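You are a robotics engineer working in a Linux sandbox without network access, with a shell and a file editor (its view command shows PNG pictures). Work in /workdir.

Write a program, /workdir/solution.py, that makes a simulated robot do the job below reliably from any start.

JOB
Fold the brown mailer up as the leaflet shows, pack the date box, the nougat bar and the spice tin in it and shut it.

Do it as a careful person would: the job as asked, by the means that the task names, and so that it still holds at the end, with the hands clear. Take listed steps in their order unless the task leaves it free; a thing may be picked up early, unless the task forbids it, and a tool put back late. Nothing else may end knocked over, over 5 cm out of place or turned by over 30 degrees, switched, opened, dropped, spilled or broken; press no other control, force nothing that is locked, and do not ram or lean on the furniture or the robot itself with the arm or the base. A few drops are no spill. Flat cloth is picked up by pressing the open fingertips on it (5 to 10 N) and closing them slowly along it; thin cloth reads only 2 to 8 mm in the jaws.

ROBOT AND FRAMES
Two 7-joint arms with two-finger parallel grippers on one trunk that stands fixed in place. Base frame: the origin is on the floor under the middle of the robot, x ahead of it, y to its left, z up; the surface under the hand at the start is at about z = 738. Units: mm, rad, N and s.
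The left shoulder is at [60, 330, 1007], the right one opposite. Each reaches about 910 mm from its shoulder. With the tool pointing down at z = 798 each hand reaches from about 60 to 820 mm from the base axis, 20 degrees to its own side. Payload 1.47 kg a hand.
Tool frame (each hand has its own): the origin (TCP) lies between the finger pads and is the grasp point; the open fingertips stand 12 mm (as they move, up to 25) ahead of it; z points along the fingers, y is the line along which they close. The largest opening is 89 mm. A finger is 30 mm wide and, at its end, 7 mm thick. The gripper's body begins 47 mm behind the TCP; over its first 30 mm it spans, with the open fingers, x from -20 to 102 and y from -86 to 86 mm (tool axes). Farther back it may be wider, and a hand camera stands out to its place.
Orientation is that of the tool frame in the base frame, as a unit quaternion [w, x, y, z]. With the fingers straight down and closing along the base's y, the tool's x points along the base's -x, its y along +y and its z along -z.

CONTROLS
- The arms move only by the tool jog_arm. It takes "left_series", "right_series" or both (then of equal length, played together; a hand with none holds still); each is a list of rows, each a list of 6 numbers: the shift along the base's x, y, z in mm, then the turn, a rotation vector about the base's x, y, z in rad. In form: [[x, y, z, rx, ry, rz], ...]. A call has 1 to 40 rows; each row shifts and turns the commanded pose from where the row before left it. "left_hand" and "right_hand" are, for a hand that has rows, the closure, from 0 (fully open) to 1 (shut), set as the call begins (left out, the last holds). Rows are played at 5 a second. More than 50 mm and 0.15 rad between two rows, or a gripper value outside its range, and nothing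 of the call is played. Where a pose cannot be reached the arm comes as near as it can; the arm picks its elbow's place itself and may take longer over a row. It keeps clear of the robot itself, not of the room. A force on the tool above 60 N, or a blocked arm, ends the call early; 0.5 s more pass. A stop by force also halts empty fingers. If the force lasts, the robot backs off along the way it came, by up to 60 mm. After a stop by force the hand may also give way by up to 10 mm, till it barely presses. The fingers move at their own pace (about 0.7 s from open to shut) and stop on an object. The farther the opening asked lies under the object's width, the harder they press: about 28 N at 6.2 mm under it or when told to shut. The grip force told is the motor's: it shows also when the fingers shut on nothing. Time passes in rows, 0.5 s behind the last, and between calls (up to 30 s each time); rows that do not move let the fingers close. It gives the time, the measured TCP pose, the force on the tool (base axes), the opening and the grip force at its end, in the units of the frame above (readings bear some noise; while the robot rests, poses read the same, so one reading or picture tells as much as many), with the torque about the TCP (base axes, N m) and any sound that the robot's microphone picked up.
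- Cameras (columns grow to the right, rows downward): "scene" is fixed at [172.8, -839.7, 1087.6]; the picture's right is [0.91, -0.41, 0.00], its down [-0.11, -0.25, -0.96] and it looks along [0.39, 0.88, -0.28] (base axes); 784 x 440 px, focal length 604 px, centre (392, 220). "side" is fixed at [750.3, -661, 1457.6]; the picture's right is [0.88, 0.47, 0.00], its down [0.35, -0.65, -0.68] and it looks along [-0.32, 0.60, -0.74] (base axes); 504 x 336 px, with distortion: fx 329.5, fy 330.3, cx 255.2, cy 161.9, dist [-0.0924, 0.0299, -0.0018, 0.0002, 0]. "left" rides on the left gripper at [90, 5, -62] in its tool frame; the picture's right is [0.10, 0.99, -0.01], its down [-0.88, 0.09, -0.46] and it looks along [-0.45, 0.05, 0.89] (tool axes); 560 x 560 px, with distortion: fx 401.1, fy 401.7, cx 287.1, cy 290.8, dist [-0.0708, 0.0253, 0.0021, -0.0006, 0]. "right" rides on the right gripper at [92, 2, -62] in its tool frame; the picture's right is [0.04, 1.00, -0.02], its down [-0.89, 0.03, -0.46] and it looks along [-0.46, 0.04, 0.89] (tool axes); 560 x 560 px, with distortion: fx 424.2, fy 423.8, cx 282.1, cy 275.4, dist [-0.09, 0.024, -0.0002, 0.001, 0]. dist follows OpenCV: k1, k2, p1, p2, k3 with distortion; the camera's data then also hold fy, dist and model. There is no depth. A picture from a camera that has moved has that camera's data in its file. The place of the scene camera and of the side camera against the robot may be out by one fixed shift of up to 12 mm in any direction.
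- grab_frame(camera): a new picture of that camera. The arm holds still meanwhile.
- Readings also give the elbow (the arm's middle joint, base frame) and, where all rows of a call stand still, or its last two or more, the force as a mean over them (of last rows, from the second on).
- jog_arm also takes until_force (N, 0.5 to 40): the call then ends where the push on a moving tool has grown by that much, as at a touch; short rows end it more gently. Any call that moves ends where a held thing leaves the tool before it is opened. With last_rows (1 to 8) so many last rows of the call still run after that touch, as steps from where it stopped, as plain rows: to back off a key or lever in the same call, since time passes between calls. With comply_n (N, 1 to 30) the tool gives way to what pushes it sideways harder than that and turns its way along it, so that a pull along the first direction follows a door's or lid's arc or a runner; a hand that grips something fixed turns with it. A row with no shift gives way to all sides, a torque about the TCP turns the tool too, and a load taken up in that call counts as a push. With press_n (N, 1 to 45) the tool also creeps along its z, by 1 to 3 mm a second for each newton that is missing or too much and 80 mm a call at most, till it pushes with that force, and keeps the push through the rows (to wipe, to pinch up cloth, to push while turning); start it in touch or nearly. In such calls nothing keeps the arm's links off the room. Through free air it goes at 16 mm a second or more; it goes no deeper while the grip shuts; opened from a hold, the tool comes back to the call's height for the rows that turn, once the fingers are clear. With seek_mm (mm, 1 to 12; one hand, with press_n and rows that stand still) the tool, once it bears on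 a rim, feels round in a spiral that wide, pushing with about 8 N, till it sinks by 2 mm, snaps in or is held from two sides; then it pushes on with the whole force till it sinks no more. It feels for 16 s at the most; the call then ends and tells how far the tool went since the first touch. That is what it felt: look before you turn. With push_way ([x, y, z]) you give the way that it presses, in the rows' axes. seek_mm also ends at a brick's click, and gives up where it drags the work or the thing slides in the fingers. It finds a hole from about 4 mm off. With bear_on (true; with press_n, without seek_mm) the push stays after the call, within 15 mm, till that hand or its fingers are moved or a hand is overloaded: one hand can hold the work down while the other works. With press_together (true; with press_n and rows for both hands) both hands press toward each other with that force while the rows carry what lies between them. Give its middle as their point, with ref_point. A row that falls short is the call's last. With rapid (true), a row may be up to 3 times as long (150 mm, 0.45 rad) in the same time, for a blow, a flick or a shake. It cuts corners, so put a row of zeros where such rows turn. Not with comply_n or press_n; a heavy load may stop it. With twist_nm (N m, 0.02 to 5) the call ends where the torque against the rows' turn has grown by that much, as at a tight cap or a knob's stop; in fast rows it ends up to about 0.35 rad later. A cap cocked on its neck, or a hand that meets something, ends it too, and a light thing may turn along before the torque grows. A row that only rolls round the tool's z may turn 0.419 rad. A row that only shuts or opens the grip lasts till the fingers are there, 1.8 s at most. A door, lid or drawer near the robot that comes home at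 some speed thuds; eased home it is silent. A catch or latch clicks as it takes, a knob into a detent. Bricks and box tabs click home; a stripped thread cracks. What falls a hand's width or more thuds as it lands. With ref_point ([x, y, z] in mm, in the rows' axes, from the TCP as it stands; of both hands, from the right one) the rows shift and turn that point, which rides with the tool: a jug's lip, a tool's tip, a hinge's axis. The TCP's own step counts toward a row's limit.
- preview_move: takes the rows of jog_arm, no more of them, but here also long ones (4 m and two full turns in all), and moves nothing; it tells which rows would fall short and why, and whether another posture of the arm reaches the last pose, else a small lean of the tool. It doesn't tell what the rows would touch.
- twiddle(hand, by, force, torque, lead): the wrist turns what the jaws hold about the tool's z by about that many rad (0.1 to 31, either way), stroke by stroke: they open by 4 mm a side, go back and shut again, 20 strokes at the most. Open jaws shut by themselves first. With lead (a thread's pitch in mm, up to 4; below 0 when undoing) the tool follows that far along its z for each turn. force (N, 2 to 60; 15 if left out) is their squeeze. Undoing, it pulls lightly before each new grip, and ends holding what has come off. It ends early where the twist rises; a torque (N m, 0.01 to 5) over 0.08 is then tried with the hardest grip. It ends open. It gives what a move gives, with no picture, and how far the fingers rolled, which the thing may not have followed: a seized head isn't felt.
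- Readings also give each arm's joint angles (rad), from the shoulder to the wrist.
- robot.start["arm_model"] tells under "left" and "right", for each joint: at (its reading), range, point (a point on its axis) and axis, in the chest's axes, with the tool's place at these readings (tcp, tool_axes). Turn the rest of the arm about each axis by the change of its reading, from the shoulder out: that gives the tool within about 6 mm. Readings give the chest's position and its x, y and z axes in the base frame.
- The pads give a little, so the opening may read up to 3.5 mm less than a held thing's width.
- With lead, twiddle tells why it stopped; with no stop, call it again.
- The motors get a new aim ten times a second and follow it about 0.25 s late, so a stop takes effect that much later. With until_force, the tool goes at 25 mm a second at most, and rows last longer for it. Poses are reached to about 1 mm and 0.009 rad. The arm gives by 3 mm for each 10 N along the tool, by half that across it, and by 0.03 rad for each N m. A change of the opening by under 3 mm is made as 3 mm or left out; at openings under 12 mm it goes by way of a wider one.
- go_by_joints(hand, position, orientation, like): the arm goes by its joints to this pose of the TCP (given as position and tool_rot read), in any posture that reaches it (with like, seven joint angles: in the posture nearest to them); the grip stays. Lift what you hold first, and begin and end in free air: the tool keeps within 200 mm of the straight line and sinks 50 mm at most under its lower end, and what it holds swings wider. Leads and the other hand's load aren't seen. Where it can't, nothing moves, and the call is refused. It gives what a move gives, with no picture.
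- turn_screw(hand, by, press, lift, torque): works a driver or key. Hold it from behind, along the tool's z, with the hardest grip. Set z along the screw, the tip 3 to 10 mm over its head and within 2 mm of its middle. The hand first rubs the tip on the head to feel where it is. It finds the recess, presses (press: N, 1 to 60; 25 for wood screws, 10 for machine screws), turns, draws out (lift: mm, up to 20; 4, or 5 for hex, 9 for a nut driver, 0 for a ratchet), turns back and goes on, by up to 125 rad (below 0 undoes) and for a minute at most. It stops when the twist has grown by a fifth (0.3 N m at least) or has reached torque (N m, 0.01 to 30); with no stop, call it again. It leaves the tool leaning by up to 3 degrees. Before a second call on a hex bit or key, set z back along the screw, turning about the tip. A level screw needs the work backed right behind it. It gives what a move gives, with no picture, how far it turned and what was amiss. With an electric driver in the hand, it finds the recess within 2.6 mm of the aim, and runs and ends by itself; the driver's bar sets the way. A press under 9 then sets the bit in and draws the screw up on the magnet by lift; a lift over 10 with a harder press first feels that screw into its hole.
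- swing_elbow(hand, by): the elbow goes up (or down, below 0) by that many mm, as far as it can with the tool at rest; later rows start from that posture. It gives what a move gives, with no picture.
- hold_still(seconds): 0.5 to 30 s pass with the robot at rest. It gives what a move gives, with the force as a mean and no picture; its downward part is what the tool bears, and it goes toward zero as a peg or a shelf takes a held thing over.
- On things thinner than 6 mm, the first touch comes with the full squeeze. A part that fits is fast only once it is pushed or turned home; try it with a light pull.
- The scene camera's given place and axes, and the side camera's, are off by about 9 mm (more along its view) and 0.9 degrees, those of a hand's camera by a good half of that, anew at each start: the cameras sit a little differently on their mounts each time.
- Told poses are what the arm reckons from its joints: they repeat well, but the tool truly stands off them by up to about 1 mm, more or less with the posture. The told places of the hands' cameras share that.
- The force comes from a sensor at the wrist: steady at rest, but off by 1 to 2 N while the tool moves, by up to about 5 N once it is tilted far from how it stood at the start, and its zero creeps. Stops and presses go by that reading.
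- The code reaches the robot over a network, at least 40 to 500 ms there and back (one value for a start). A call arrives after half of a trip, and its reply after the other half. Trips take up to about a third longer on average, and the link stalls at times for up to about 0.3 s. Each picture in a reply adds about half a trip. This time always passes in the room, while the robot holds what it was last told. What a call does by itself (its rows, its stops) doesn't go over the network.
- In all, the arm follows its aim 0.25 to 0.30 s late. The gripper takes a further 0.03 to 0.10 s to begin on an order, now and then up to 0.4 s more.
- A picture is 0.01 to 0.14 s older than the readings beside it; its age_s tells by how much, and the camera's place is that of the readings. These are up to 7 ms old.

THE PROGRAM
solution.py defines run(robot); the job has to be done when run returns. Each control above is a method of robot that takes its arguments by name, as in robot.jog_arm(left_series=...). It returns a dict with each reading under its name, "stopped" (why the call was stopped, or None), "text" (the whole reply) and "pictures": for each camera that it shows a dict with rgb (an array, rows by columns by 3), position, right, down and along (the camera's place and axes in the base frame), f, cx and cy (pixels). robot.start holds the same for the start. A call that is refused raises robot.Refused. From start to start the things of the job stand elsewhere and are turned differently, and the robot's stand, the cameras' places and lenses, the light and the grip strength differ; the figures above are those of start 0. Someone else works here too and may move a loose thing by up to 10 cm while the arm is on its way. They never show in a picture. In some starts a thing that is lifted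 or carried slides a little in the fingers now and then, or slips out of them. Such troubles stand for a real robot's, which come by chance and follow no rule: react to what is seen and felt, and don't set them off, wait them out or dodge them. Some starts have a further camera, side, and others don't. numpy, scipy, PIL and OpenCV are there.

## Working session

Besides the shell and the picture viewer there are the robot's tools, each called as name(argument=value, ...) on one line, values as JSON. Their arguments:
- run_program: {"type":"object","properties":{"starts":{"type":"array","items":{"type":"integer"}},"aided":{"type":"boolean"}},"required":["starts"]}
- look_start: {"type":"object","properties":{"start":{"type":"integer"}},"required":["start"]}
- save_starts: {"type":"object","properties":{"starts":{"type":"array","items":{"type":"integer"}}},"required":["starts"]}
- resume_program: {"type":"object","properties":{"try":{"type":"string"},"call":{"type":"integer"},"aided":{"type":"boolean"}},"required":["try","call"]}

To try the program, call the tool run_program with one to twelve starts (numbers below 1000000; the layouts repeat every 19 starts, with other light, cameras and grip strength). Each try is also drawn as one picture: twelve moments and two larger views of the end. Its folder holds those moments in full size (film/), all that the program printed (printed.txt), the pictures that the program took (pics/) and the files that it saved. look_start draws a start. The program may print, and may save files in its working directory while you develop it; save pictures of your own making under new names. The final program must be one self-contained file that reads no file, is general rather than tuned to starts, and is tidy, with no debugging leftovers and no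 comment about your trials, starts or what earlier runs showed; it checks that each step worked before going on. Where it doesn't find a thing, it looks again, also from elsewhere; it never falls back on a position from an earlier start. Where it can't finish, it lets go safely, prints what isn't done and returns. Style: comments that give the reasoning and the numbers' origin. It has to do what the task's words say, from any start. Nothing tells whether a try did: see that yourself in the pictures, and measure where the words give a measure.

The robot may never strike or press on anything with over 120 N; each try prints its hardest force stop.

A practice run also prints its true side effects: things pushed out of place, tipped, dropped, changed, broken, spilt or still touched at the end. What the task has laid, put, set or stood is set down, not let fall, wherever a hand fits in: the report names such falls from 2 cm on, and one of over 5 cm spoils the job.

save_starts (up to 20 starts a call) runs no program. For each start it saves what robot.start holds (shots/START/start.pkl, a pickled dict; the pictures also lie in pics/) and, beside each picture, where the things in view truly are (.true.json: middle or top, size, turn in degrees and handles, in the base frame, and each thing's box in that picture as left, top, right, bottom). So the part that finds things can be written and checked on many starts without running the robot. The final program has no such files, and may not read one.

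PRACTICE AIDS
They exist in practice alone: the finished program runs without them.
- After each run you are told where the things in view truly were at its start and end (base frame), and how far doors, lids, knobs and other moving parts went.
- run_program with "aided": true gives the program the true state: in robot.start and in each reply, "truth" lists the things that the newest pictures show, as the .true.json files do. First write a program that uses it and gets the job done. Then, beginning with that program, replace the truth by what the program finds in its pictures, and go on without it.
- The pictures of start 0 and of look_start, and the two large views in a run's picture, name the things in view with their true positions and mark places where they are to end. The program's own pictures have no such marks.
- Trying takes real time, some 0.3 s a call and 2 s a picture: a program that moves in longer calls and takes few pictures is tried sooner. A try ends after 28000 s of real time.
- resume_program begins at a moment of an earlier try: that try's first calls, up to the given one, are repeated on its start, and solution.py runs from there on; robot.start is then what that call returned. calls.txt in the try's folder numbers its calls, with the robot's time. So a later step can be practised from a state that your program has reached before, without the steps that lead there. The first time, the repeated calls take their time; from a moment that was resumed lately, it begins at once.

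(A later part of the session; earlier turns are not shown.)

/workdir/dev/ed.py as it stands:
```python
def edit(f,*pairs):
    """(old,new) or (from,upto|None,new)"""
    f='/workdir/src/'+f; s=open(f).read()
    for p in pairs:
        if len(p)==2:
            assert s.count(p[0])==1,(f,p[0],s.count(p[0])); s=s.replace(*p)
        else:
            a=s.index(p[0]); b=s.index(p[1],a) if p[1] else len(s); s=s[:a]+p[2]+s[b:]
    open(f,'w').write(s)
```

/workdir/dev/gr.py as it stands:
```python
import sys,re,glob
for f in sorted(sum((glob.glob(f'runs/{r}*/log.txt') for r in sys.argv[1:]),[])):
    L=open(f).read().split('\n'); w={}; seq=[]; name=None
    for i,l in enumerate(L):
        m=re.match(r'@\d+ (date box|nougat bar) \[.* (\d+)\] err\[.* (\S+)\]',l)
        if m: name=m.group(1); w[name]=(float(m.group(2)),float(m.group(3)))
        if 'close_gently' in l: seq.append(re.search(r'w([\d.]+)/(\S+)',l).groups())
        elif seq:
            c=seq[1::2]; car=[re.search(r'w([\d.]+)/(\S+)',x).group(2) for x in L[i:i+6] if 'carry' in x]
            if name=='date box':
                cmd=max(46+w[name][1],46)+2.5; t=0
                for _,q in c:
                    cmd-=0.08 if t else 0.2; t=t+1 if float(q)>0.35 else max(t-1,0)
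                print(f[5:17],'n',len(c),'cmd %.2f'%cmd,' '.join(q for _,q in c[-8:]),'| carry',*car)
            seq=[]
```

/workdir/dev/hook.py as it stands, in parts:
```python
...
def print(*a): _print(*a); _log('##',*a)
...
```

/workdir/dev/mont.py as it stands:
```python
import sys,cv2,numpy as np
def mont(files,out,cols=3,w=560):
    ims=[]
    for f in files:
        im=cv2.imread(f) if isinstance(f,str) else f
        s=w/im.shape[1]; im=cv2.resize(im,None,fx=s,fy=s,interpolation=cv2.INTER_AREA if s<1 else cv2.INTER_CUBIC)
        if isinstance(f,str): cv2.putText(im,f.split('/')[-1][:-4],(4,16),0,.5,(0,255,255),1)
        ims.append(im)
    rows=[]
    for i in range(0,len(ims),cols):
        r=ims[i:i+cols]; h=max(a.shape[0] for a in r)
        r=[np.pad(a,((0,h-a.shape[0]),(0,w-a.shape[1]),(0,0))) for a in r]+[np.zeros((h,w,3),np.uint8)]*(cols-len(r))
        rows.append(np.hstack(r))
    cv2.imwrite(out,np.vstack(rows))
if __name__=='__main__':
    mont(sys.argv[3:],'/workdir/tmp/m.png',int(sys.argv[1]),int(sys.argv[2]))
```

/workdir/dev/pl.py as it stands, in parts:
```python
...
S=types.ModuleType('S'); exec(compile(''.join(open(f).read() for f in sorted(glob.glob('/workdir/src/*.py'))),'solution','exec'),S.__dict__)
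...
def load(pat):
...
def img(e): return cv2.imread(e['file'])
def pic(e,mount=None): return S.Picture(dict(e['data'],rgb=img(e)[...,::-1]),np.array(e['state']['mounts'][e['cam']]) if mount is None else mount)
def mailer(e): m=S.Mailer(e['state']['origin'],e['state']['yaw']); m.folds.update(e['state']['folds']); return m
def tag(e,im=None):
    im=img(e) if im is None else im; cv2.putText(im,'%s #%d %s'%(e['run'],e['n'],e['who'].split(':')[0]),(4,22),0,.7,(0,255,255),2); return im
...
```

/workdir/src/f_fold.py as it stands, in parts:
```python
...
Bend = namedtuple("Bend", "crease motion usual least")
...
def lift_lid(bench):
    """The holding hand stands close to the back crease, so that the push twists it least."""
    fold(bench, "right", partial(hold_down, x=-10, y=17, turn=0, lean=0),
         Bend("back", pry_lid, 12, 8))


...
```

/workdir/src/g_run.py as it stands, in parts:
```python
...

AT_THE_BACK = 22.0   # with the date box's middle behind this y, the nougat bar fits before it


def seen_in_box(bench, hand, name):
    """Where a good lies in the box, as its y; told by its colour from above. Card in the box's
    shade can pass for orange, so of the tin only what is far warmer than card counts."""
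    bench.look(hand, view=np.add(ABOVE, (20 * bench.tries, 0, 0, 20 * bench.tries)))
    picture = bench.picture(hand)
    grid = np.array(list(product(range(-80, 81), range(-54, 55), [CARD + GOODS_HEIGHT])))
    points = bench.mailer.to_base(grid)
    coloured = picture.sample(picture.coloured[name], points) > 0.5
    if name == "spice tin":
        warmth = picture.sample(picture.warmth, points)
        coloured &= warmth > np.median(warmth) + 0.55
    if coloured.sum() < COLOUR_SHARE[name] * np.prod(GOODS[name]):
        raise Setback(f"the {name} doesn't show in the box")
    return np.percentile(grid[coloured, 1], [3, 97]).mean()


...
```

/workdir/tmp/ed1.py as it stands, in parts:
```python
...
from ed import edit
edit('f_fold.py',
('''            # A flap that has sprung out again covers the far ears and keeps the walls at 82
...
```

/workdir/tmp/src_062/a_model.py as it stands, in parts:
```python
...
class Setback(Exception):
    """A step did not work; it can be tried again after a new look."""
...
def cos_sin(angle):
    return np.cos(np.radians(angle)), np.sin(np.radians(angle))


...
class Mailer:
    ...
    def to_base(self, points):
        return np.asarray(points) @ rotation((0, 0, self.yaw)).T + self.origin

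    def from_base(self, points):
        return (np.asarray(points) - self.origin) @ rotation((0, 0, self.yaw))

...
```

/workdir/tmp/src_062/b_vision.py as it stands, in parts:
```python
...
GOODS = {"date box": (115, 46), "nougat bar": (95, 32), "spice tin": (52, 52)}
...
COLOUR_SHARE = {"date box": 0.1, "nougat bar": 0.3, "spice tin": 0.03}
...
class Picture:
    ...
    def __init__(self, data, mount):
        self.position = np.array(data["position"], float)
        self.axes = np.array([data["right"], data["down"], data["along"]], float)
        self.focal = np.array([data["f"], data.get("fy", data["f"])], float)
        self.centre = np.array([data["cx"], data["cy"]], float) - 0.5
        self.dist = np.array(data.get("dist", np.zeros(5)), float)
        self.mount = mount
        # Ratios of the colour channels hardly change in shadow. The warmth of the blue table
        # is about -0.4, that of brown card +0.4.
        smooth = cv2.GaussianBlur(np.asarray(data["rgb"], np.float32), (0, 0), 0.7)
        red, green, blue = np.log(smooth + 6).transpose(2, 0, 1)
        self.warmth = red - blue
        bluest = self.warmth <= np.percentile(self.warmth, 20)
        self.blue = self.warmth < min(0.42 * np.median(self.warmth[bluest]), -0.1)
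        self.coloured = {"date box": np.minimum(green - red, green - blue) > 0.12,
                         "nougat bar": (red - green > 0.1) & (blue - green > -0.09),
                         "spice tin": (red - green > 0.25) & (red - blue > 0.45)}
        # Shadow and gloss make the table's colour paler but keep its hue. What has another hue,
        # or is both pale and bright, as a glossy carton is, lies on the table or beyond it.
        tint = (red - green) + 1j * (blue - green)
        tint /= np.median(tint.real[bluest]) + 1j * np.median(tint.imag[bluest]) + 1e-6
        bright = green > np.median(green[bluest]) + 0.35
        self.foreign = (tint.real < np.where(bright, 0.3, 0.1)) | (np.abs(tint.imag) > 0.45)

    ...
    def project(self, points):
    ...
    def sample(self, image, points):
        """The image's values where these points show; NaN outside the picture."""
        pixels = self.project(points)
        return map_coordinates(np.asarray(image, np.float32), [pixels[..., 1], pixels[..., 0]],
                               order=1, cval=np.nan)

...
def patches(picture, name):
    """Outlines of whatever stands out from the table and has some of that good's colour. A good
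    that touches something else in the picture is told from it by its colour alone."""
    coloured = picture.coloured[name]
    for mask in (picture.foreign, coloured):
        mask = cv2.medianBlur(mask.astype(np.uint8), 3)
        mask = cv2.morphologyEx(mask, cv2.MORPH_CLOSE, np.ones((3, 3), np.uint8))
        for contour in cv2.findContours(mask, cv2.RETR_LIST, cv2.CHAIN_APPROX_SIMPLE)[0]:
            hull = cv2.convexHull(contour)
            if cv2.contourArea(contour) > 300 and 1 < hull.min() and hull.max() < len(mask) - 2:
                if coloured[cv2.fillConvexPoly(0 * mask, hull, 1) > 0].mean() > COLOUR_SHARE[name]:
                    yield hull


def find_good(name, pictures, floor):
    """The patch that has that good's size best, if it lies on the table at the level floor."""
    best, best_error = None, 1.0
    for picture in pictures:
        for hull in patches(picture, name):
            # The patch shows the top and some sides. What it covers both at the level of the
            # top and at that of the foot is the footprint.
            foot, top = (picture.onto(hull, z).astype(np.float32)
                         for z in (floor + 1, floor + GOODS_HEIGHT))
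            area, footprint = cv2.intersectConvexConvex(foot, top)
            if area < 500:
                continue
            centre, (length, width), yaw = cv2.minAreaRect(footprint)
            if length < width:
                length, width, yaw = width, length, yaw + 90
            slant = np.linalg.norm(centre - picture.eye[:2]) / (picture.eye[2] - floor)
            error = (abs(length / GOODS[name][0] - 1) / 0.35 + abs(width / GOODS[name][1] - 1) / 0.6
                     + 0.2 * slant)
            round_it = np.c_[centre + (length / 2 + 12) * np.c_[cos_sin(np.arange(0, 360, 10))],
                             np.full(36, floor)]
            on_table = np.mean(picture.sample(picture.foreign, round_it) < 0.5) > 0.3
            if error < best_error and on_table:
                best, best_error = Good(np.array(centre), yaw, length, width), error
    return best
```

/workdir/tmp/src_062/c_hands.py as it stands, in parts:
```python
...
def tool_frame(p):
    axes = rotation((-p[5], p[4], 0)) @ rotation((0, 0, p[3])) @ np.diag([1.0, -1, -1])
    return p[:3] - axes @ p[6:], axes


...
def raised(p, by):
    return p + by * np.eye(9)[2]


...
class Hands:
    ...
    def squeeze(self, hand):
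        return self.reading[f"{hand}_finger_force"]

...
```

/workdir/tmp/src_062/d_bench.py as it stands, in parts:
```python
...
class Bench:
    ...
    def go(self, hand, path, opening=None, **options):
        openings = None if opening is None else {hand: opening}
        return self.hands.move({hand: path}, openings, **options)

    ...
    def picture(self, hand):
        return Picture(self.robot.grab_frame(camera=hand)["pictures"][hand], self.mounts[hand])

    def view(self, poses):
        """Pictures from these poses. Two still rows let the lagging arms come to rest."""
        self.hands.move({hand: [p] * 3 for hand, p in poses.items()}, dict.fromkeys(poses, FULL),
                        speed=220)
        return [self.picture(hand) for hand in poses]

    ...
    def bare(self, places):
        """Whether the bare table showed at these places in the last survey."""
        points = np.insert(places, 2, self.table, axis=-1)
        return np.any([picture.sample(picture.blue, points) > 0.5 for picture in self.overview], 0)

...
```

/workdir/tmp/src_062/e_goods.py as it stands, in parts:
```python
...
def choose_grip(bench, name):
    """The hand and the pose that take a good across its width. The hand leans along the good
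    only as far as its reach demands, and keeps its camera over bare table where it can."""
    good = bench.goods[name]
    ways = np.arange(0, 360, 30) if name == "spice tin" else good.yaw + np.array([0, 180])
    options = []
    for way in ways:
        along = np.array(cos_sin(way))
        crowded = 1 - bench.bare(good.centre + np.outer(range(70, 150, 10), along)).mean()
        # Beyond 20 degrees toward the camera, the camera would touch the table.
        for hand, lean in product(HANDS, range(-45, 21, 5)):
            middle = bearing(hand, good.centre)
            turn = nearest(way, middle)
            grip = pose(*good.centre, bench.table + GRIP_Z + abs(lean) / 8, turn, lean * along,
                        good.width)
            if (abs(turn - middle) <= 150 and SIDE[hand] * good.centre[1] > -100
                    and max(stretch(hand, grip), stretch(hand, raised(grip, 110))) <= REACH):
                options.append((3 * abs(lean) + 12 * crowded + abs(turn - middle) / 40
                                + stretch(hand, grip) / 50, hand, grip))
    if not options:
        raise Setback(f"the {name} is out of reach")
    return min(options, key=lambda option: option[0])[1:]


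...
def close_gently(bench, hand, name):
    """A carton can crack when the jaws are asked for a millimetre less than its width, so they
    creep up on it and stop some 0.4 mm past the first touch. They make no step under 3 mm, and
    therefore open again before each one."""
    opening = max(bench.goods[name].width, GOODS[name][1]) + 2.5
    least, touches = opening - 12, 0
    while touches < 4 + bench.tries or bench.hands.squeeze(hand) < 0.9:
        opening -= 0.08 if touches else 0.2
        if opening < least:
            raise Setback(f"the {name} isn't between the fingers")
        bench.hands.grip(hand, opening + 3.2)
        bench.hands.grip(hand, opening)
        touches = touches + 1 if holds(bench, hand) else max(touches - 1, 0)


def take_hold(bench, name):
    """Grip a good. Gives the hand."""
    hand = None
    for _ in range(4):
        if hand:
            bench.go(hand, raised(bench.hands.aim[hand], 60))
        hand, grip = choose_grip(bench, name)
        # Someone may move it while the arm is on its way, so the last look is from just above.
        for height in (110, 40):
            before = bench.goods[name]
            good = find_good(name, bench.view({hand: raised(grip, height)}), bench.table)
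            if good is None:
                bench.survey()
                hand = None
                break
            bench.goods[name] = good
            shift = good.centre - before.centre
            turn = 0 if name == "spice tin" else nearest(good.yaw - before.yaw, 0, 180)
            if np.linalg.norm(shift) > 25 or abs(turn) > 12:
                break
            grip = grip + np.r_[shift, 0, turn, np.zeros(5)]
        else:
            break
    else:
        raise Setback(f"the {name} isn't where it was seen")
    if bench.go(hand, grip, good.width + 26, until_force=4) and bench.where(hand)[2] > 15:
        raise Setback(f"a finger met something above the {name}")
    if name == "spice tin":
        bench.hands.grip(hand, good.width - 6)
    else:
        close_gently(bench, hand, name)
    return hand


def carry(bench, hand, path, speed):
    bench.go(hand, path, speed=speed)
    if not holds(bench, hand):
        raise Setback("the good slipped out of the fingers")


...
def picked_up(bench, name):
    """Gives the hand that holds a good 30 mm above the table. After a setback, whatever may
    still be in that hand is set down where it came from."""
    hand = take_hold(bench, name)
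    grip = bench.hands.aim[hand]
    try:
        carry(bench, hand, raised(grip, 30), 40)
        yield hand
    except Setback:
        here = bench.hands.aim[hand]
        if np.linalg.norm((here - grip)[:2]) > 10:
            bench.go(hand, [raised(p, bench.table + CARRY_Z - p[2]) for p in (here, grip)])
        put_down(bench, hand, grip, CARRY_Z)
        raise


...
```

```bash
cd /workdir && cat > dev/tg.py <<'E'
"""find_good + in-box colour on all stored pictures"""
import sys; sys.path.insert(0,'/workdir/dev')
from pl import *
from itertools import product
from multiprocessing import Pool
def one(e):
    p=pic(e); m=mailer(e); out=[]; st=e['state']
    if 'seen_in_box' in e['who']:
        grid=np.array(list(product(range(-80,81),range(-54,55),[21]))); pts=m.to_base(grid)
        for n in S.GOODS:
            c=p.sample(p.coloured[n],pts)>.5
            if n=='spice tin': w=p.sample(p.warmth,pts); c&=w>np.median(w)+.55
            inside=n in e['T'] and np.abs(m.from_base(e['T'][n]['centre'])[:2]).max()<70
            if n not in st.get('packed',{}): out.append(('box',n,inside,c.sum()/np.prod(S.GOODS[n])/S.COLOUR_SHARE[n],e['run'],e['n']))
    else:
        for n in st['goods']:
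            g=S.find_good(n,[p],m.origin[2]); t=e['T'].get(n)
            if t and g: out.append(('err',n,np.linalg.norm(g.centre-t['centre'][:2]),e['run'],e['n']))
            elif g: out.append(('false',n,0,e['run'],e['n']))
            elif t and np.all(np.abs(p.project(np.array(t['centre'],float))-(280,230))<(150,130)): out.append(('miss',n,0,e['run'],e['n']))
    return out
L=[e for r in sys.argv[1:] for e in load(r) if any(w in e['who'] for w in('seen_in_box','survey','take_hold','lay_out','find_things')) and e.get('state')]
R=sum(Pool(4).map(one,L),[])
for n in S.GOODS:
    E=[r for r in R if r[:2]==('err',n)]
    print(n,'found',len(E),'>8mm',[(r[3],r[4],round(r[2])) for r in E if r[2]>8][:6],'false',[r[3:] for r in R if r[:2]==('false',n)][:8],'miss',len([r for r in R if r[:2]==('miss',n)]),sorted({r[3] for r in R if r[:2]==('miss',n)}))
    print('   in box min',sorted((round(r[3],1),r[4]) for r in R if r[:3]==('box',n,True))[:6:2],'absent max',sorted((round(r[3],2),r[4]) for r in R if r[:3]==('box',n,False))[-4::2])
E
python dev/tg.py 039 040 054 058 062; python - <<'E'
import sys; sys.path.insert(0,'dev')
from ed import edit
edit('b_vision.py',('''        self.coloured = {"date box"''','''        # Against the table's, the nougat bar's pinkness is 0.3 higher whatever the colour cast.
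        pink = red + blue - 2 * green
        pink = pink > np.median(pink[bluest]) + 0.13
        self.coloured = {"date box"'''),
('(red - green > 0.1) & (blue - green > -0.09)','pink & (red - green > 0.05) & (blue - green > -0.2)'))
E
python dev/tg.py 039 040 054 058 062
```

```text
date box found 460 >8mm [('039_start17', 4, 15), ('039_start17', 7, 9), ('040_start0', 4, 8), ('040_start0', 5, 11), ('040_start1', 14, 9), ('040_start1', 29, 11)] false [] miss 13 ['062_start15', '062_start16']
   in box min [(np.float64(2.7), '054_start4'), (np.float64(3.0), '054_start4'), (np.float64(3.2), '058_start11')] absent max []
nougat bar found 447 >8mm [('039_start17', 5, 9), ('039_start17', 24, 9), ('039_start17', 39, 10), ('039_start17', 62, 11), ('039_start3', 8, 16), ('040_start0', 7, 15)] false [] miss 21 ['058_start8', '062_start15', '062_start24']
   in box min [(np.float64(0.1), '062_start24'), (np.float64(2.5), '054_start6'), (np.float64(2.6), '062_start20')] absent max [(np.float64(0.01), '062_start21'), (np.float64(0.07), '054_start4')]
spice tin found 522 >8mm [('039_start17', 4, 15), ('039_start17', 7, 11), ('040_start0', 4, 23), ('040_start0', 7, 12), ('040_start0', 23, 8), ('040_start0', 80, 8)] false [] miss 0 []
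   in box min [(np.float64(7.5), '054_start7'), (np.float64(7.7), '062_start29'), (np.float64(7.8), '058_start9')] absent max [(np.float64(3.66), '062_start15'), (np.float64(5.07), '062_start36')]
date box found 460 >8mm [('039_start17', 4, 15), ('039_start17', 7, 9), ('040_start0', 4, 8), ('040_start0', 5, 11), ('040_start1', 14, 9), ('040_start1', 29, 11)] false [] miss 13 ['062_start15', '062_start16']
   in box min [(np.float64(2.7), '054_start4'), (np.float64(3.0), '054_start4'), (np.float64(3.2), '058_start11')] absent max []
nougat bar found 479 >8mm [('039_start17', 5, 9), ('039_start17', 24, 9), ('039_start17', 39, 10), ('039_start17', 62, 11), ('039_start3', 8, 16), ('040_start0', 7, 14)] false [] miss 3 ['062_start24']
   in box min [(np.float64(2.7), '062_start36'), (np.float64(2.9), '062_start21'), (np.float64(3.1), '039_start3')] absent max [(np.float64(3.82), '062_start16'), (np.float64(5.04), '062_start16')]
spice tin found 522 >8mm [('039_start17', 4, 15), ('039_start17', 7, 11), ('040_start0', 4, 23), ('040_start0', 7, 12), ('040_start0', 23, 8), ('040_start0', 80, 8)] false [] miss 0 []
   in box min [(np.float64(7.5), '054_start7'), (np.float64(7.7), '062_start29'), (np.float64(7.8), '058_start9')] absent max [(np.float64(3.66), '062_start15'), (np.float64(5.07), '062_start36')]
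```

```bash
cd /workdir && cat > tmp/t.py <<'E'
import sys; sys.path.insert(0,'dev')
from pl import *
from itertools import product
ims=[]
def box(run,n):
    e=[e for e in load(run) if 'seen_in_box' in e['who'] and 'nougat bar' not in e['state']['packed']]
    best=None
    for x in e:
        if n=='nougat bar' and 'date box' in x['state']['packed']: continue
        p=pic(x); m=mailer(x); grid=np.array(list(product(range(-80,81),range(-54,55),[21]))); pts=m.to_base(grid); c=p.sample(p.coloured[n],pts)>.5
        if n=='spice tin': w=p.sample(p.warmth,pts); c&=w>np.median(w)+.55
        if best is None or c.sum()>best[0]: best=(c.sum(),x,p.project(pts[c]))
    im=img(best[1]); 
    for u,v in best[2].astype(int): im[v,u]=(255,0,255)
    ims.append(tag(best[1],im))
box('062_start16','nougat bar'); box('062_start36','spice tin')
ims.append(tag([e for e in load('054_start7') if 'seen_in_box' in e['who']][-1]))
for run in ('062_start15','062_start16'):
    k=0
    for e in load(run):
        t=e['T'].get('date box')
        if t and 'date box' in e['state']['goods'] and any(w in e['who'] for w in('survey','take_hold','lay_out','find_things')):
            p=pic(e)
            if np.all(np.abs(p.project(np.array(t['centre'],float))-(280,230))<(150,130)) and not S.find_good('date box',[p],mailer(e).origin[2]):
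                print(run,e['n'],e['who'],end='; '); k+=1
                if k==1:
                    im=img(e); cs=cv2.findContours(p.foreign.astype(np.uint8),cv2.RETR_LIST,1)[0]; cv2.drawContours(im,cs,-1,(0,0,255),1); ims.append(tag(e,im))
mont(ims,'tmp/m.png',3,400)
E
python tmp/t.py
```

```text
062_start15 122 survey:670; 062_start15 130 survey:670; 062_start15 138 survey:670; 062_start15 146 survey:670; 062_start15 178 survey:670; 062_start15 188 survey:670; 062_start15 195 survey:670; 062_start15 291 survey:670; 062_start16 4 survey:670; 062_start16 23 survey:670; 062_start16 83 survey:670; 062_start16 98 survey:670; 062_start16 472 survey:670; 
```

View /workdir/tmp/m.png

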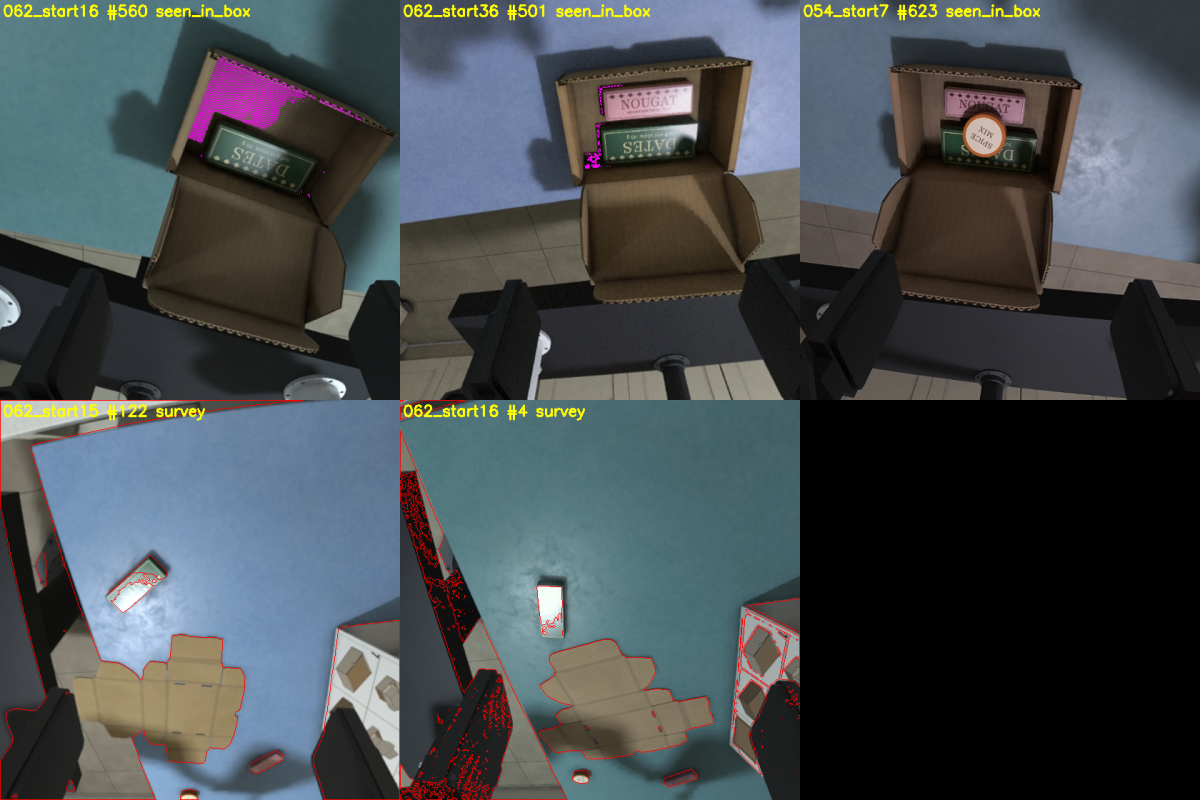

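```bash
cd /workdir && python - <<'E'
import sys; sys.path.insert(0,'dev')
from ed import edit
edit('b_vision.py',('''        # Against the table's, the nougat bar's pinkness is 0.3 higher whatever the colour cast.
        pink = red + blue - 2 * green
        pink = pink > np.median(pink[bluest]) + 0.13
        self.coloured = {"date box": np.minimum(green - red, green - blue) > 0.12,
''','''        # How green, how pink and how bright an orange a pixel is. About half of the table's own
        # pinkness comes from the colour cast, which the nougat bar shares.
        self.likeness = {"date box": np.minimum(green - red, green - blue),
                         "nougat bar": red + blue - 2 * green,
                         "spice tin": self.warmth + red / 2}
        pink = self.likeness["nougat bar"] > np.median(self.likeness["nougat bar"][bluest]) / 2 + 0.12
        self.coloured = {"date box": self.likeness["date box"] > 0.12,
'''))
edit('g_run.py',('''    """Where a good lies in the box, as its y; told by its colour from above. Card in the box's
    shade can pass for orange, so of the tin only what is far warmer than card counts."""''','''    """Where a good lies in the box, as its y; told by its colour from above. Card in the box's
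    shade can pass for pink or orange, so only what stands out from the card round it counts."""'''),
('''    coloured = picture.sample(picture.coloured[name], points) > 0.5
    if name == "spice tin":
        warmth = picture.sample(picture.warmth, points)
        coloured &= warmth > np.median(warmth) + 0.55
''','''    likeness = picture.sample(picture.likeness[name], points)
    coloured = likeness > np.median(likeness) + STANDS_OUT[name]
'''),
('''fits before it
''','''fits before it
# About half of the difference in likeness between each good and card.
STANDS_OUT = {"date box": 0.2, "nougat bar": 0.17, "spice tin": 0.9}
'''))
edit('e_goods.py',('''def take_hold(''','''def look_closely(bench, hand, name, above):
    """A lamp's glare can hide a good from one place; 50 mm to the side, it has moved off."""
    sideways = np.r_[50 * tool_frame(above)[1][:2, 1], np.zeros(7)]
    for place in (above, raised(above, 40) + sideways, raised(above, 40) - sideways):
        good = find_good(name, bench.view({hand: place}), bench.table)
        if good is not None:
            return good
    return None


def take_hold('''),
('good = find_good(name, bench.view({hand: raised(grip, height)}), bench.table)','good = look_closely(bench, hand, name, raised(grip, height))'),
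('''    if bench.go(hand, grip, good.width + 26,''','''    bench.go(hand, raised(grip, 35))
    if bench.go(hand, grip, good.width + 26,'''),
('touches < 4 + bench.tries','touches < 5 + bench.tries'),
('stop some 0.4 mm past','stop some 0.5 mm past'),
('''        carry(bench, hand, raised(grip, 30), 40)
''','''        carry(bench, hand, raised(grip, 30), 40)
        if bench.hands.squeeze(hand) < 0.9 and not bench.tries:   # the date box weighs 0.8 N
            raise Setback("the grip is too slack for carrying")
'''))
edit('f_fold.py',('Bend("back", pry_lid, 12, 8)','Bend("back", pry_lid, 12, 7)'))
s=open('dev/tg.py').read()
s=s.replace('''            c=p.sample(p.coloured[n],pts)>.5
            if n=='spice tin': w=p.sample(p.warmth,pts); c&=w>np.median(w)+.55
''','''            w=p.sample(p.likeness[n],pts); c=w>np.median(w)+S.STANDS_OUT[n]
''').replace("c.sum()/np.prod(S.GOODS[n])/S.COLOUR_SHARE[n],e['run'],e['n'])","float(c.sum()/np.prod(S.GOODS[n])/S.COLOUR_SHARE[n]),e['run'],e['n'],inside and c.any() and np.percentile(grid[c,1],[3,97]).mean()-m.from_base(e['T'][n]['centre'])[1])")
s+='''    print('   y err',np.percentile([r[6] for r in R if r[:3]==('box',n,True)],[0,50,100]).round(1))\n'''
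s=s.replace("'>8mm',[(r[3],r[4],round(r[2])) for r in E if r[2]>8][:6]","'>25mm',[(r[3],r[4],round(r[2])) for r in E if r[2]>25][:6]")
open('dev/tg.py','w').write(s)
E
python dev/tg.py 039 040 054 058 062
```

```text
date box found 460 >25mm [] false [] miss 13 ['062_start15', '062_start16']
   in box min [(4.4, '054_start4'), (4.5, '062_start16'), (4.6, '054_start4')] absent max []
   y err [-3.9 -1.1  0.8]
nougat bar found 478 >25mm [('054_start6', 5, 25), ('054_start7', 5, 34)] false [] miss 3 ['062_start24']
   in box min [(3.0, '062_start13'), (3.1, '062_start21'), (3.2, '054_start7')] absent max [(0.74, '054_start6'), (1.03, '062_start15')]
   y err [-2.4 -0.4 22.7]
spice tin found 522 >25mm [('054_start2', 4, 26), ('054_start7', 90, 177), ('058_start12', 115, 321), ('058_start8', 467, 364)] false [] miss 0 []
   in box min [(4.2, '062_start13'), (5.3, '062_start29'), (5.7, '054_start7')] absent max [(0.0, '062_start36'), (0.0, '062_start36')]
   y err [2.5 5.5 7.1]
```

```bash
cd /workdir && python - <<'E'
import sys; sys.path.insert(0,'dev')
from ed import edit
edit('g_run.py',('''    coloured = likeness > np.median(likeness) + STANDS_OUT[name]
''','''    coloured = ((picture.sample(picture.coloured[name], points) > 0.5)
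                & (likeness > np.median(likeness) + STANDS_OUT[name]))
'''))
s=open('dev/tg.py').read().replace("c=w>np.median(w)+S.STANDS_OUT[n]","c=(w>np.median(w)+S.STANDS_OUT[n])&(p.sample(p.coloured[n],pts)>.5)"); open('dev/tg.py','w').write(s)
E
cat > tmp/t.py <<'E'
import sys; sys.path.insert(0,'dev')
from pl import *
ims=[]
for run,n in (('054_start7',90),('058_start12',115),('058_start8',467)):
    e=[e for e in load(run) if e['n']==n][0]; p=pic(e); z=mailer(e).origin[2]; g=S.find_good('spice tin',[p],z); print(run,e['who'],g,e['T']['spice tin']['centre'])
    im=img(e); cv2.circle(im,tuple(p.project(np.r_[g.centre,z+9]).astype(int).tolist()),40,(0,0,255),2); ims.append(tag(e,im))
mont(ims,'tmp/m.png',3,400)
E
python tmp/t.py; python dev/tg.py 039 040 054 058 062 | grep -v found
```

```text
054_start7 survey:670 Good(centre=array([ 479.11853027, -152.42285156]), yaw=110.30972671508789, length=59.752952575683594, width=48.04763412475586) [427.0, -322.0, 744.0]
058_start12 survey:670 Good(centre=array([539.87384033, -22.75311279]), yaw=131.5073013305664, length=66.62312316894531, width=53.635807037353516) [449.0, -331.0, 753.0]
058_start8 take_hold:780 Good(centre=array([ 721.78662109, -311.93893433]), yaw=73.8386001586914, length=49.97473907470703, width=31.68610382080078) [360.0, -269.0, 743.0]
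   in box min [(2.7, '054_start4'), (3.0, '054_start4'), (3.2, '058_start11')] absent max []
   y err [-4.2 -1.1  0.8]
   in box min [(2.8, '062_start21'), (3.0, '039_start3'), (3.0, '062_start13')] absent max [(0.1, '062_start21'), (0.24, '062_start21')]
   y err [-1.9 -0.7 20.5]
   in box min [(4.2, '062_start13'), (5.3, '062_start29'), (5.7, '054_start7')] absent max [(0.0, '062_start36'), (0.0, '062_start36')]
   y err [2.5 5.5 7.1]
```

View /workdir/tmp/m.png

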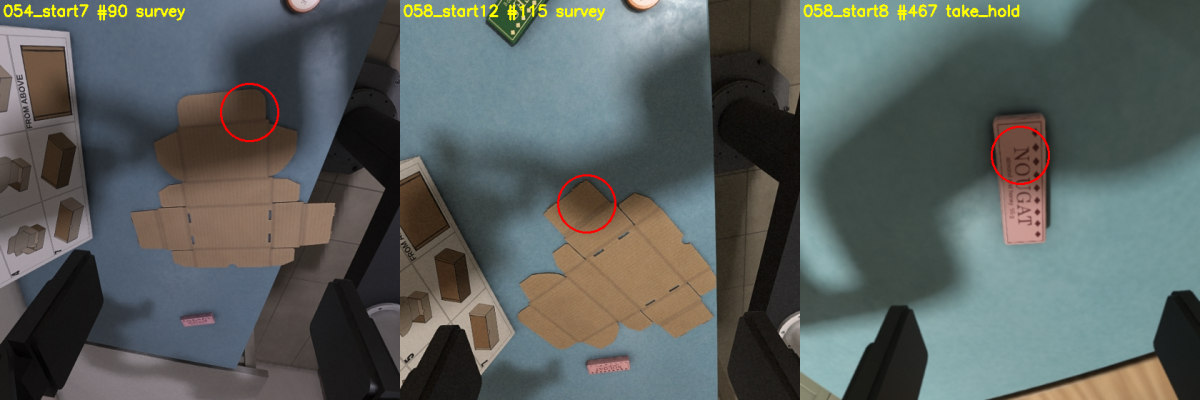

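```bash
cd /workdir && python - <<'E'
import sys; sys.path.insert(0,'dev')
from ed import edit
edit('b_vision.py',('''    that touches something else in the picture is told from it by its colour alone."""''','''    that touches something else in the picture is told from it by its colour alone. Such an
    outline comes with some doubt, since a shadow on card can look the same."""'''),
('for mask in (picture.foreign, coloured):','for mask, doubt in ((picture.foreign, 0.0), (coloured, 0.4)):'),
('yield hull','yield hull, doubt'),('for hull in patches','for hull, doubt in patches'),('+ 0.2 * slant)','+ 0.2 * slant + doubt)'))
E
python dev/tg.py 039 040 054 058 062 | grep found; sed -n 66,175p src/b_vision.py
```

```text
date box found 458 >25mm [] false [] miss 14 ['058_start8', '062_start15', '062_start16']
nougat bar found 478 >25mm [('054_start6', 5, 25), ('054_start7', 5, 34)] false [] miss 3 ['062_start24']
spice tin found 519 >25mm [('054_start2', 4, 26), ('054_start7', 90, 177)] false [] miss 0 []
                               order=1, cval=np.nan)

    def onto(self, pixels, z):
        """Where the rays of these pixels meet the level z."""
        bent = (np.reshape(pixels, (-1, 1, 2)) - self.centre) / self.focal
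        straight = cv2.undistortPoints(bent, np.eye(3), self.dist)[:, 0]
        rays = np.c_[straight, np.ones(len(straight))] @ rotation(self.mount[3:]) @ self.axes
        eye = self.eye
        return eye[:2] + rays[:, :2] * (z - eye[2]) / np.minimum(rays[:, 2:], -0.05)


def contrast(picture, points, outward):
    """For each edge point, how much it has card inside and table outside, from -1 to 1."""
    inside, outside = (np.clip(picture.sample(picture.warmth, points + way * outward), -0.2, 0.3)
                       for way in (-1, 1))
    return np.nan_to_num(inside - outside) / 0.5


def search_mailer(mailer, pictures, reach, swing):
    """Try places within reach (x, y) and turns within swing, coarse to fine; keep the best."""
    for step, turn_step in ((20, 10), (6, 3)):
        shifts = np.array([(x, y, 0) for x in np.arange(-reach[0], reach[0] + 1, step)
                           for y in np.arange(-reach[1], reach[1] + 1, step)])
        turns = np.arange(-swing, swing + 1, turn_step)
        scores = np.zeros((len(turns), len(shifts)))
        for picture in pictures:
            edge = mailer.silhouette(picture.eye)
            some = slice(None, None, max(1, len(edge.points) // 70))
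            for row, turn in zip(scores, rotation(np.outer(turns, (0, 0, 1)))):
                points = (edge.points[some] - mailer.origin) @ turn.T + mailer.origin
                row += contrast(picture, points + shifts[:, None],
                                0.8 * step * edge.outward[some] @ turn.T).sum(1)
        best_turn, best_shift = np.unravel_index(scores.argmax(), scores.shape)
        mailer.origin += shifts[best_shift]
        mailer.yaw = nearest(mailer.yaw + turns[best_turn], 90)
        reach, swing = (24, 24), 12


def find_edges(picture, edge, reach):
    """How far outward (mm) of each silhouette point the card ends; NaN where no end shows."""
    offsets = np.arange(-reach - 4, reach + 4.1, 0.5)
    profile = picture.sample(picture.warmth,
                             edge.points[:, None] + offsets[:, None] * edge.outward[:, None])
    seen = ~np.isnan(profile).any(1)
    profile = np.clip(np.nan_to_num(profile), -0.6, 0.5)
    level = uniform_filter1d(profile, 5, axis=1)
    at = (level[:, 5:-11] - level[:, 11:-5]).argmax(1) + 8
    rows = np.arange(len(at))
    card, ground = level[rows, at - 6], level[rows, at + 6]
    # The share of card colour in a window across the edge gives its place within the window.
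    window = profile[rows[:, None], at[:, None] + np.arange(-4, 5)]
    share = (window - ground[:, None]) / np.maximum(card - ground, 0.01)[:, None]
    found = offsets[at] + 0.5 * (np.clip(share, 0, 1).sum(1) - 4.5)
    return np.where(seen & (card > 0.1) & (card - ground > 0.24), found, np.nan)


def fit_mailer(mailer, pictures, creases=(), mounts=(), tolerance=1.5):
    """Fit the mailer's place to the card's edges, and with it the named creases or the cameras'
    mounts. Gives the share of the silhouette that was found within tolerance."""
    def apply(values):
        mailer.origin[:2], mailer.yaw = values[:2], values[2]
        rest = list(values[3:])
        for name in creases:
            mailer.folds[name] = rest.pop(0)
        for mount, part in zip(mounts, np.reshape(rest, (-1, 6))):
            mount[:] = part

    def misfit(values):
        apply(values)
        turns, shifts = mailer.frames()
        errors = []
        for picture, panel, flat, target, normal in matches:
            points = np.einsum("nij,nj->ni", turns[panel], flat) + shifts[panel]
            errors.append(np.sum((picture.project(points) - target) * normal, axis=1))
        return np.concatenate(errors + [(values - prior) / spread])

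    # A weak pull toward the present values steadies whatever the pictures don't show.
    prior = np.concatenate([mailer.origin[:2], [mailer.yaw],
                            [mailer.folds[name] for name in creases], *mounts])
    spread = np.array([100.0] * 3 + [30.0] * len(creases)
                      + [10, 10, 10, 1, 1, 1] * len(mounts))
    leeway = np.array([np.inf] * 3 + [6.0] * len(creases) + [np.inf] * 6 * len(mounts))
    values = prior
    for reach in (14, 7, 3):
        matches, in_view = [], 0
        for picture in pictures:
            edge = mailer.silhouette(picture.eye)
            in_view += np.isfinite(picture.sample(picture.warmth, edge.points)).sum()
            offset = find_edges(picture, edge, reach)
            ok = np.isfinite(offset)
            found = edge.points[ok] + offset[ok, None] * edge.outward[ok]
            target = picture.project(found)
            normal = picture.project(found + edge.outward[ok]) - target
            normal /= np.sum(normal ** 2, axis=1, keepdims=True)   # errors come out in mm
            matches.append((picture, edge.panel[ok], edge.flat[ok], target, normal))
        values = least_squares(misfit, values, bounds=(prior - leeway, prior + leeway),
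                               loss="cauchy", f_scale=reach / 4, x_scale="jac", max_nfev=20).x
        errors = misfit(values)[:-len(prior)]
    return np.sum(np.abs(errors) < tolerance) / max(in_view, 40)


def shadow(mailer, picture):
    """The pixels that the mailer covers."""
    mask = np.zeros(picture.warmth.shape, np.uint8)
    for panel, turn, shift in zip(PANELS.values(), *mailer.frames()):
        corners = np.vstack([np.insert(panel.outline, 2, face * CARD / 2, 1) for face in (-1, 1)])
        pixels = np.round(picture.project(corners @ turn.T + shift)).astype(np.int32)
        cv2.fillConvexPoly(mask, cv2.convexHull(pixels), 1)
    return mask > 0
```

```bash
cd /workdir && python - <<'E'
import sys; sys.path.insert(0,'dev')
from ed import edit
edit('e_goods.py',('and keeps its camera over bare table where it can."""','and keeps camera and knuckles over bare table if it can."""'),
('''        along = np.array(cos_sin(way))
        crowded = 1 - bench.bare(good.centre + np.outer(range(70, 150, 10), along)).mean()
''','''        along, across = np.array(cos_sin(way)), np.array(cos_sin(way + 90))
        knuckle = np.outer(good.width / 2 + np.arange(14, 50, 5), across)
        room = np.r_[np.outer(range(70, 150, 10), along), knuckle, -knuckle]
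        crowded = np.sum(~bench.bare(good.centre + room))
'''),('12 * crowded','1.5 * crowded'))
E
dev/mk
```

```text
(no output)
```

run_program(starts=[38,41,44,46,47,49,50,54,56], aided=false)

```text
start 38: the program ran to its end; ended at 438 s after 208 calls; force stops 0; side effects: none; picture: runs/066_start38/film.png
truly, at the start (base frame, mm): brown mailer middle [526.0, -83.0, 740.0], turned 13.0 degrees; date box middle [646.0, 200.0, 747.0], turned -87.0 degrees; brown mailer inside top [525.0, -79.0, 741.0], turned 13.0 degrees; nougat bar middle [544.0, -395.0, 747.0], turned -104.0 degrees; spice tin middle [423.0, -280.0, 748.0], turned 29.0 degrees; brown mailer lid middle [488.0, 82.0, 740.0], turned to -0.0 degrees (shut 90.0, open 0.0); brown mailer back wall middle [507.0, 0.0, 740.0], turned to -0.0 degrees (shut 90.0, open 0.0); brown mailer left lid wing middle [390.0, 60.0, 740.0], turned to 0.0 degrees (shut 90.0, open 0.0); brown mailer left back ear middle [398.0, -26.0, 740.0], turned to 0.0 degrees (shut 90.0, open 0.0); brown mailer tuck flap middle [470.0, 160.0, 740.0], turned to -0.0 degrees (shut 90.0, open 0.0); brown mailer right lid wing middle [586.0, 105.0, 740.0], turned to 0.0 degrees (shut 90.0, open 0.0); brown mailer right back ear middle [617.0, 24.0, 740.0], turned to 0.0 degrees (shut 90.0, open 0.0); brown mailer left outer wall middle [409.0, -110.0, 740.0], turned to -0.0 degrees (shut 90.0, open 0.0); brown mailer left wall top middle [378.0, -117.0, 740.0], turned to -0.0 degrees (shut 90.0, open 0.0); brown mailer left inner wall middle [347.0, -124.0, 740.0], turned to 0.0 degrees (shut 90.0, open 0.0); brown mailer right outer wall middle [643.0, -56.0, 740.0], turned to -0.0 degrees (shut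 90.0, open 0.0)
truly, at the end (base frame, mm): brown mailer middle [502.0, 3.0, 740.0], turned 83.0 degrees; date box middle [697.0, 262.0, 747.0], turned -45.0 degrees; brown mailer inside top [498.0, 4.0, 741.0], turned 83.0 degrees; nougat bar middle [544.0, -395.0, 747.0], turned -104.0 degrees; spice tin middle [411.0, -309.0, 748.0], turned 31.0 degrees; brown mailer right inner wall middle [526.0, 186.0, 740.0], turned to -0.0 degrees (shut 90.0, open 0.0); brown mailer right wall top middle [522.0, 154.0, 740.0], turned to 0.0 degrees (shut 90.0, open 0.0); brown mailer left inner wall middle [478.0, -179.0, 740.0], turned to 0.0 degrees (shut 90.0, open 0.0); brown mailer left wall top middle [482.0, -148.0, 740.0], turned to 0.0 degrees (shut 90.0, open 0.0); brown mailer left front ear middle [571.0, -119.0, 740.0], turned to 0.0 degrees (shut 90.0, open 0.0); brown mailer right outer wall middle [518.0, 122.0, 740.0], turned to 0.0 degrees (shut 90.0, open 0.0); brown mailer left outer wall middle [487.0, -116.0, 740.0], turned to 0.1 degrees (shut 90.0, open 0.0); brown mailer right front ear middle [600.0, 104.0, 740.0], turned to 0.0 degrees (shut 90.0, open 0.0); brown mailer right back ear middle [433.0, 125.0, 740.0], turned to 0.0 degrees (shut 90.0, open 0.0); brown mailer left back ear middle [404.0, -97.0, 740.0], turned to 0.0 degrees (shut 90.0, open 0.0); brown mailer front wall middle [587.0, -8.0, 740.0], turned to 0.1 degrees (shut 90.0, open 0.0)
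truly, parts that move: brown mailer lid turns from 90 (shut) to 0 (open) degrees: -0 at the start, -0 to -0 on the way, -0 at the end; brown mailer back wall turns from 90 (shut) to 0 (open) degrees: -0 at the start, -0 to -0 on the way, 0 at the end; brown mailer left lid wing turns from 90 (shut) to 0 (open) degrees: 0 at the start, 0 to 0 on the way, 0 at the end; brown mailer left back ear turns from 90 (shut) to 0 (open) degrees: 0 at the start, 0 to 0 on the way, 0 at the end; brown mailer tuck flap turns from 90 (shut) to 0 (open) degrees: -0 at the start, -0 to -0 on the way, -0 at the end; brown mailer right lid wing turns from 90 (shut) to 0 (open) degrees: 0 at the start, 0 to 0 on the way, 0 at the end; brown mailer right back ear turns from 90 (shut) to 0 (open) degrees: 0 at the start, 0 to 0 on the way, 0 at the end; brown mailer left outer wall turns from 90 (shut) to 0 (open) degrees: -0 at the start, -0 to 0.1 on the way, 0.1 at the end
Setback while trying to lift the front wall's edge: the front crease isn't bent far enough
Setback while trying to lift the front wall's edge: the front crease isn't bent far enough
Setback while trying to lift the front wall's edge: the front crease isn't bent far enough
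Setback while trying to lift the front wall's edge: the front crease isn't bent far enough
Not done: lift the front wall's edge; lift the lid's edge; fold up the front and the back wall; fold in the right ears; fold in the left ears; raise the left outer wall; fold the right side wall; fold the left side wall; fold the tuck flap and the left wing; fold the right wing and lean the lid back; pack the date box; pack the nougat bar; pack the spice tin; shut the lid

start 41: the program ran to its end; ended at 1350 s after 714 calls; force stops 0; side effects: none; picture: runs/066_start41/film.png
truly, at the start (base frame, mm): brown mailer middle [509.0, -17.0, 738.0], turned 79.0 degrees; date box middle [660.0, -304.0, 746.0], turned -171.0 degrees; brown mailer inside top [505.0, -17.0, 740.0], turned 79.0 degrees; nougat bar middle [598.0, 266.0, 745.0], turned 155.0 degrees; spice tin middle [515.0, -311.0, 746.0], turned -100.0 degrees; brown mailer left inner wall middle [473.0, -198.0, 738.0], turned to 0.0 degrees (shut 90.0, open 0.0); brown mailer left wall top middle [479.0, -167.0, 738.0], turned to 0.0 degrees (shut 90.0, open 0.0); brown mailer right back ear middle [449.0, 109.0, 738.0], turned to -0.0 degrees (shut 90.0, open 0.0); brown mailer left outer wall middle [485.0, -135.0, 738.0], turned to -0.0 degrees (shut 90.0, open 0.0); brown mailer right outer wall middle [533.0, 100.0, 738.0], turned to -0.0 degrees (shut 90.0, open 0.0); brown mailer right lid wing middle [362.0, 115.0, 738.0], turned to 0.0 degrees (shut 90.0, open 0.0); brown mailer right wall top middle [539.0, 132.0, 738.0], turned to 0.0 degrees (shut 90.0, open 0.0); brown mailer left back ear middle [404.0, -111.0, 738.0], turned to 0.0 degrees (shut 90.0, open 0.0);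 brown mailer right inner wall middle [545.0, 163.0, 738.0], turned to 0.0 degrees (shut 90.0, open 0.0); brown mailer back wall middle [425.0, 0.0, 738.0], turned to -0.0 degrees (shut 90.0, open 0.0); brown mailer left front ear middle [569.0, -144.0, 738.0], turned to -0.0 degrees (shut 90.0, open 0.0)
truly, at the end (base frame, mm): brown mailer middle [506.0, 36.0, 738.0], turned 91.0 degrees; date box middle [476.0, 40.0, 749.0], turned -90.0 degrees; brown mailer inside top [502.0, 36.0, 740.0], turned 91.0 degrees; nougat bar middle [526.0, 36.0, 748.0], turned 91.0 degrees; spice tin middle [494.0, 36.0, 767.0], turned -128.0 degrees; brown mailer left wall top middle [507.0, -52.0, 796.0], turned to 93.4 degrees (shut 90.0, open 0.0); brown mailer right wall top middle [505.0, 124.0, 797.0], turned to 89.9 degrees (shut 90.0, open 0.0); brown mailer left front ear middle [539.0, -51.0, 766.0], turned to 89.5 degrees (shut 90.0, open 0.0); brown mailer right front ear middle [537.0, 124.0, 766.0], turned to 89.5 degrees (shut 90.0, open 0.0); brown mailer left outer wall middle [507.0, -55.0, 768.0], turned to 89.5 degrees (shut 90.0, open 0.0); brown mailer right outer wall middle [505.0, 127.0, 768.0], turned to 89.5 degrees (shut 90.0, open 0.0); brown mailer left lid wing middle [506.0, -44.0, 773.0], turned to 88.9 degrees (shut 90.0, open 0.0); brown mailer left inner wall middle [507.0, -48.0, 768.0], turned to 85.9 degrees (shut 90.0, open 0.0); brown mailer right lid wing middle [505.0, 116.0, 773.0], turned to 90.3 degrees (shut 90.0, open 0.0); brown mailer right inner wall middle [505.0, 120.0, 768.0], turned to 89.4 degrees (shut 90.0, open 0.0); brown mailer left back ear middle [476.0, -52.0, 766.0], turned to 89.5 degrees (shut 90.0, open 0.0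)
truly, parts that move: brown mailer left inner wall turns from 90 (shut) to 0 (open) degrees: 0 at the start, 0 to 109.1 on the way, 85.9 at the end; brown mailer left wall top turns from 90 (shut) to 0 (open) degrees: 0 at the start, -0.3 to 99.4 on the way, 93.4 at the end; brown mailer right back ear turns from 90 (shut) to 0 (open) degrees: -0 at the start, -0 to 150 on the way, 89.5 at the end; brown mailer left outer wall turns from 90 (shut) to 0 (open) degrees: -0 at the start, -0 to 90.4 on the way, 89.5 at the end; brown mailer right outer wall turns from 90 (shut) to 0 (open) degrees: -0 at the start, -0.6 to 90.4 on the way, 89.5 at the end; brown mailer right lid wing turns from 90 (shut) to 0 (open) degrees: 0 at the start, 0 to 152.4 on the way, 90.3 at the end; brown mailer right wall top turns from 90 (shut) to 0 (open) degrees: 0 at the start, -0.3 to 98.2 on the way, 89.9 at the end; brown mailer left back ear turns from 90 (shut) to 0 (open) degrees: 0 at the start, 0 to 153.7 on the way, 89.5 at the end
Setback while trying to lay the blank out: the grip is too slack for carrying
The mailer is folded, packed and shut.

start 44: the program ran to its end; ended at 1540 s after 747 calls; force stops 1, the hardest at 60 N; side effects: none; picture: runs/066_start44/film.png
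truly, at the start (base frame, mm): brown mailer middle [457.0, -199.0, 734.0], turned -104.0 degrees; date box middle [783.0, -395.0, 741.0], turned -21.0 degrees; brown mailer inside top [461.0, -200.0, 735.0], turned -104.0 degrees; nougat bar middle [568.0, 219.0, 741.0], turned -138.0 degrees; spice tin middle [551.0, -430.0, 742.0], turned 22.0 degrees; brown mailer left inner wall middle [503.0, -21.0, 734.0], turned to 0.0 degrees (shut 90.0, open 0.0); brown mailer left wall top middle [495.0, -52.0, 734.0], turned to 0.0 degrees (shut 90.0, open 0.0); brown mailer left outer wall middle [487.0, -83.0, 734.0], turned to -0.0 degrees (shut 90.0, open 0.0); brown mailer left front ear middle [403.0, -70.0, 734.0], turned to -0.0 degrees (shut 90.0, open 0.0); brown mailer left back ear middle [566.0, -111.0, 734.0], turned to 0.0 degrees (shut 90.0, open 0.0); brown mailer front wall middle [374.0, -178.0, 734.0], turned to -0.0 degrees (shut 90.0, open 0.0); brown mailer right inner wall middle [411.0, -378.0, 734.0], turned to 0.0 degrees (shut 90.0, open 0.0); brown mailer back wall middle [540.0, -221.0, 734.0], turned to -0.0 degrees (shut 90.0, open 0.0); brown mailer right wall top middle [419.0, -347.0, 734.0], turned to 0.0 degrees (shut 90.0, open 0.0); brown mailer left lid wing middle [647.0, -144.0, 734.0], turned to 0.0 degrees (shut 90.0, open 0.0); brown mailer right back ear middle [510.0, -329.0, 734.0], turned to 0.0 degrees (shut 90.0, open 0.0)
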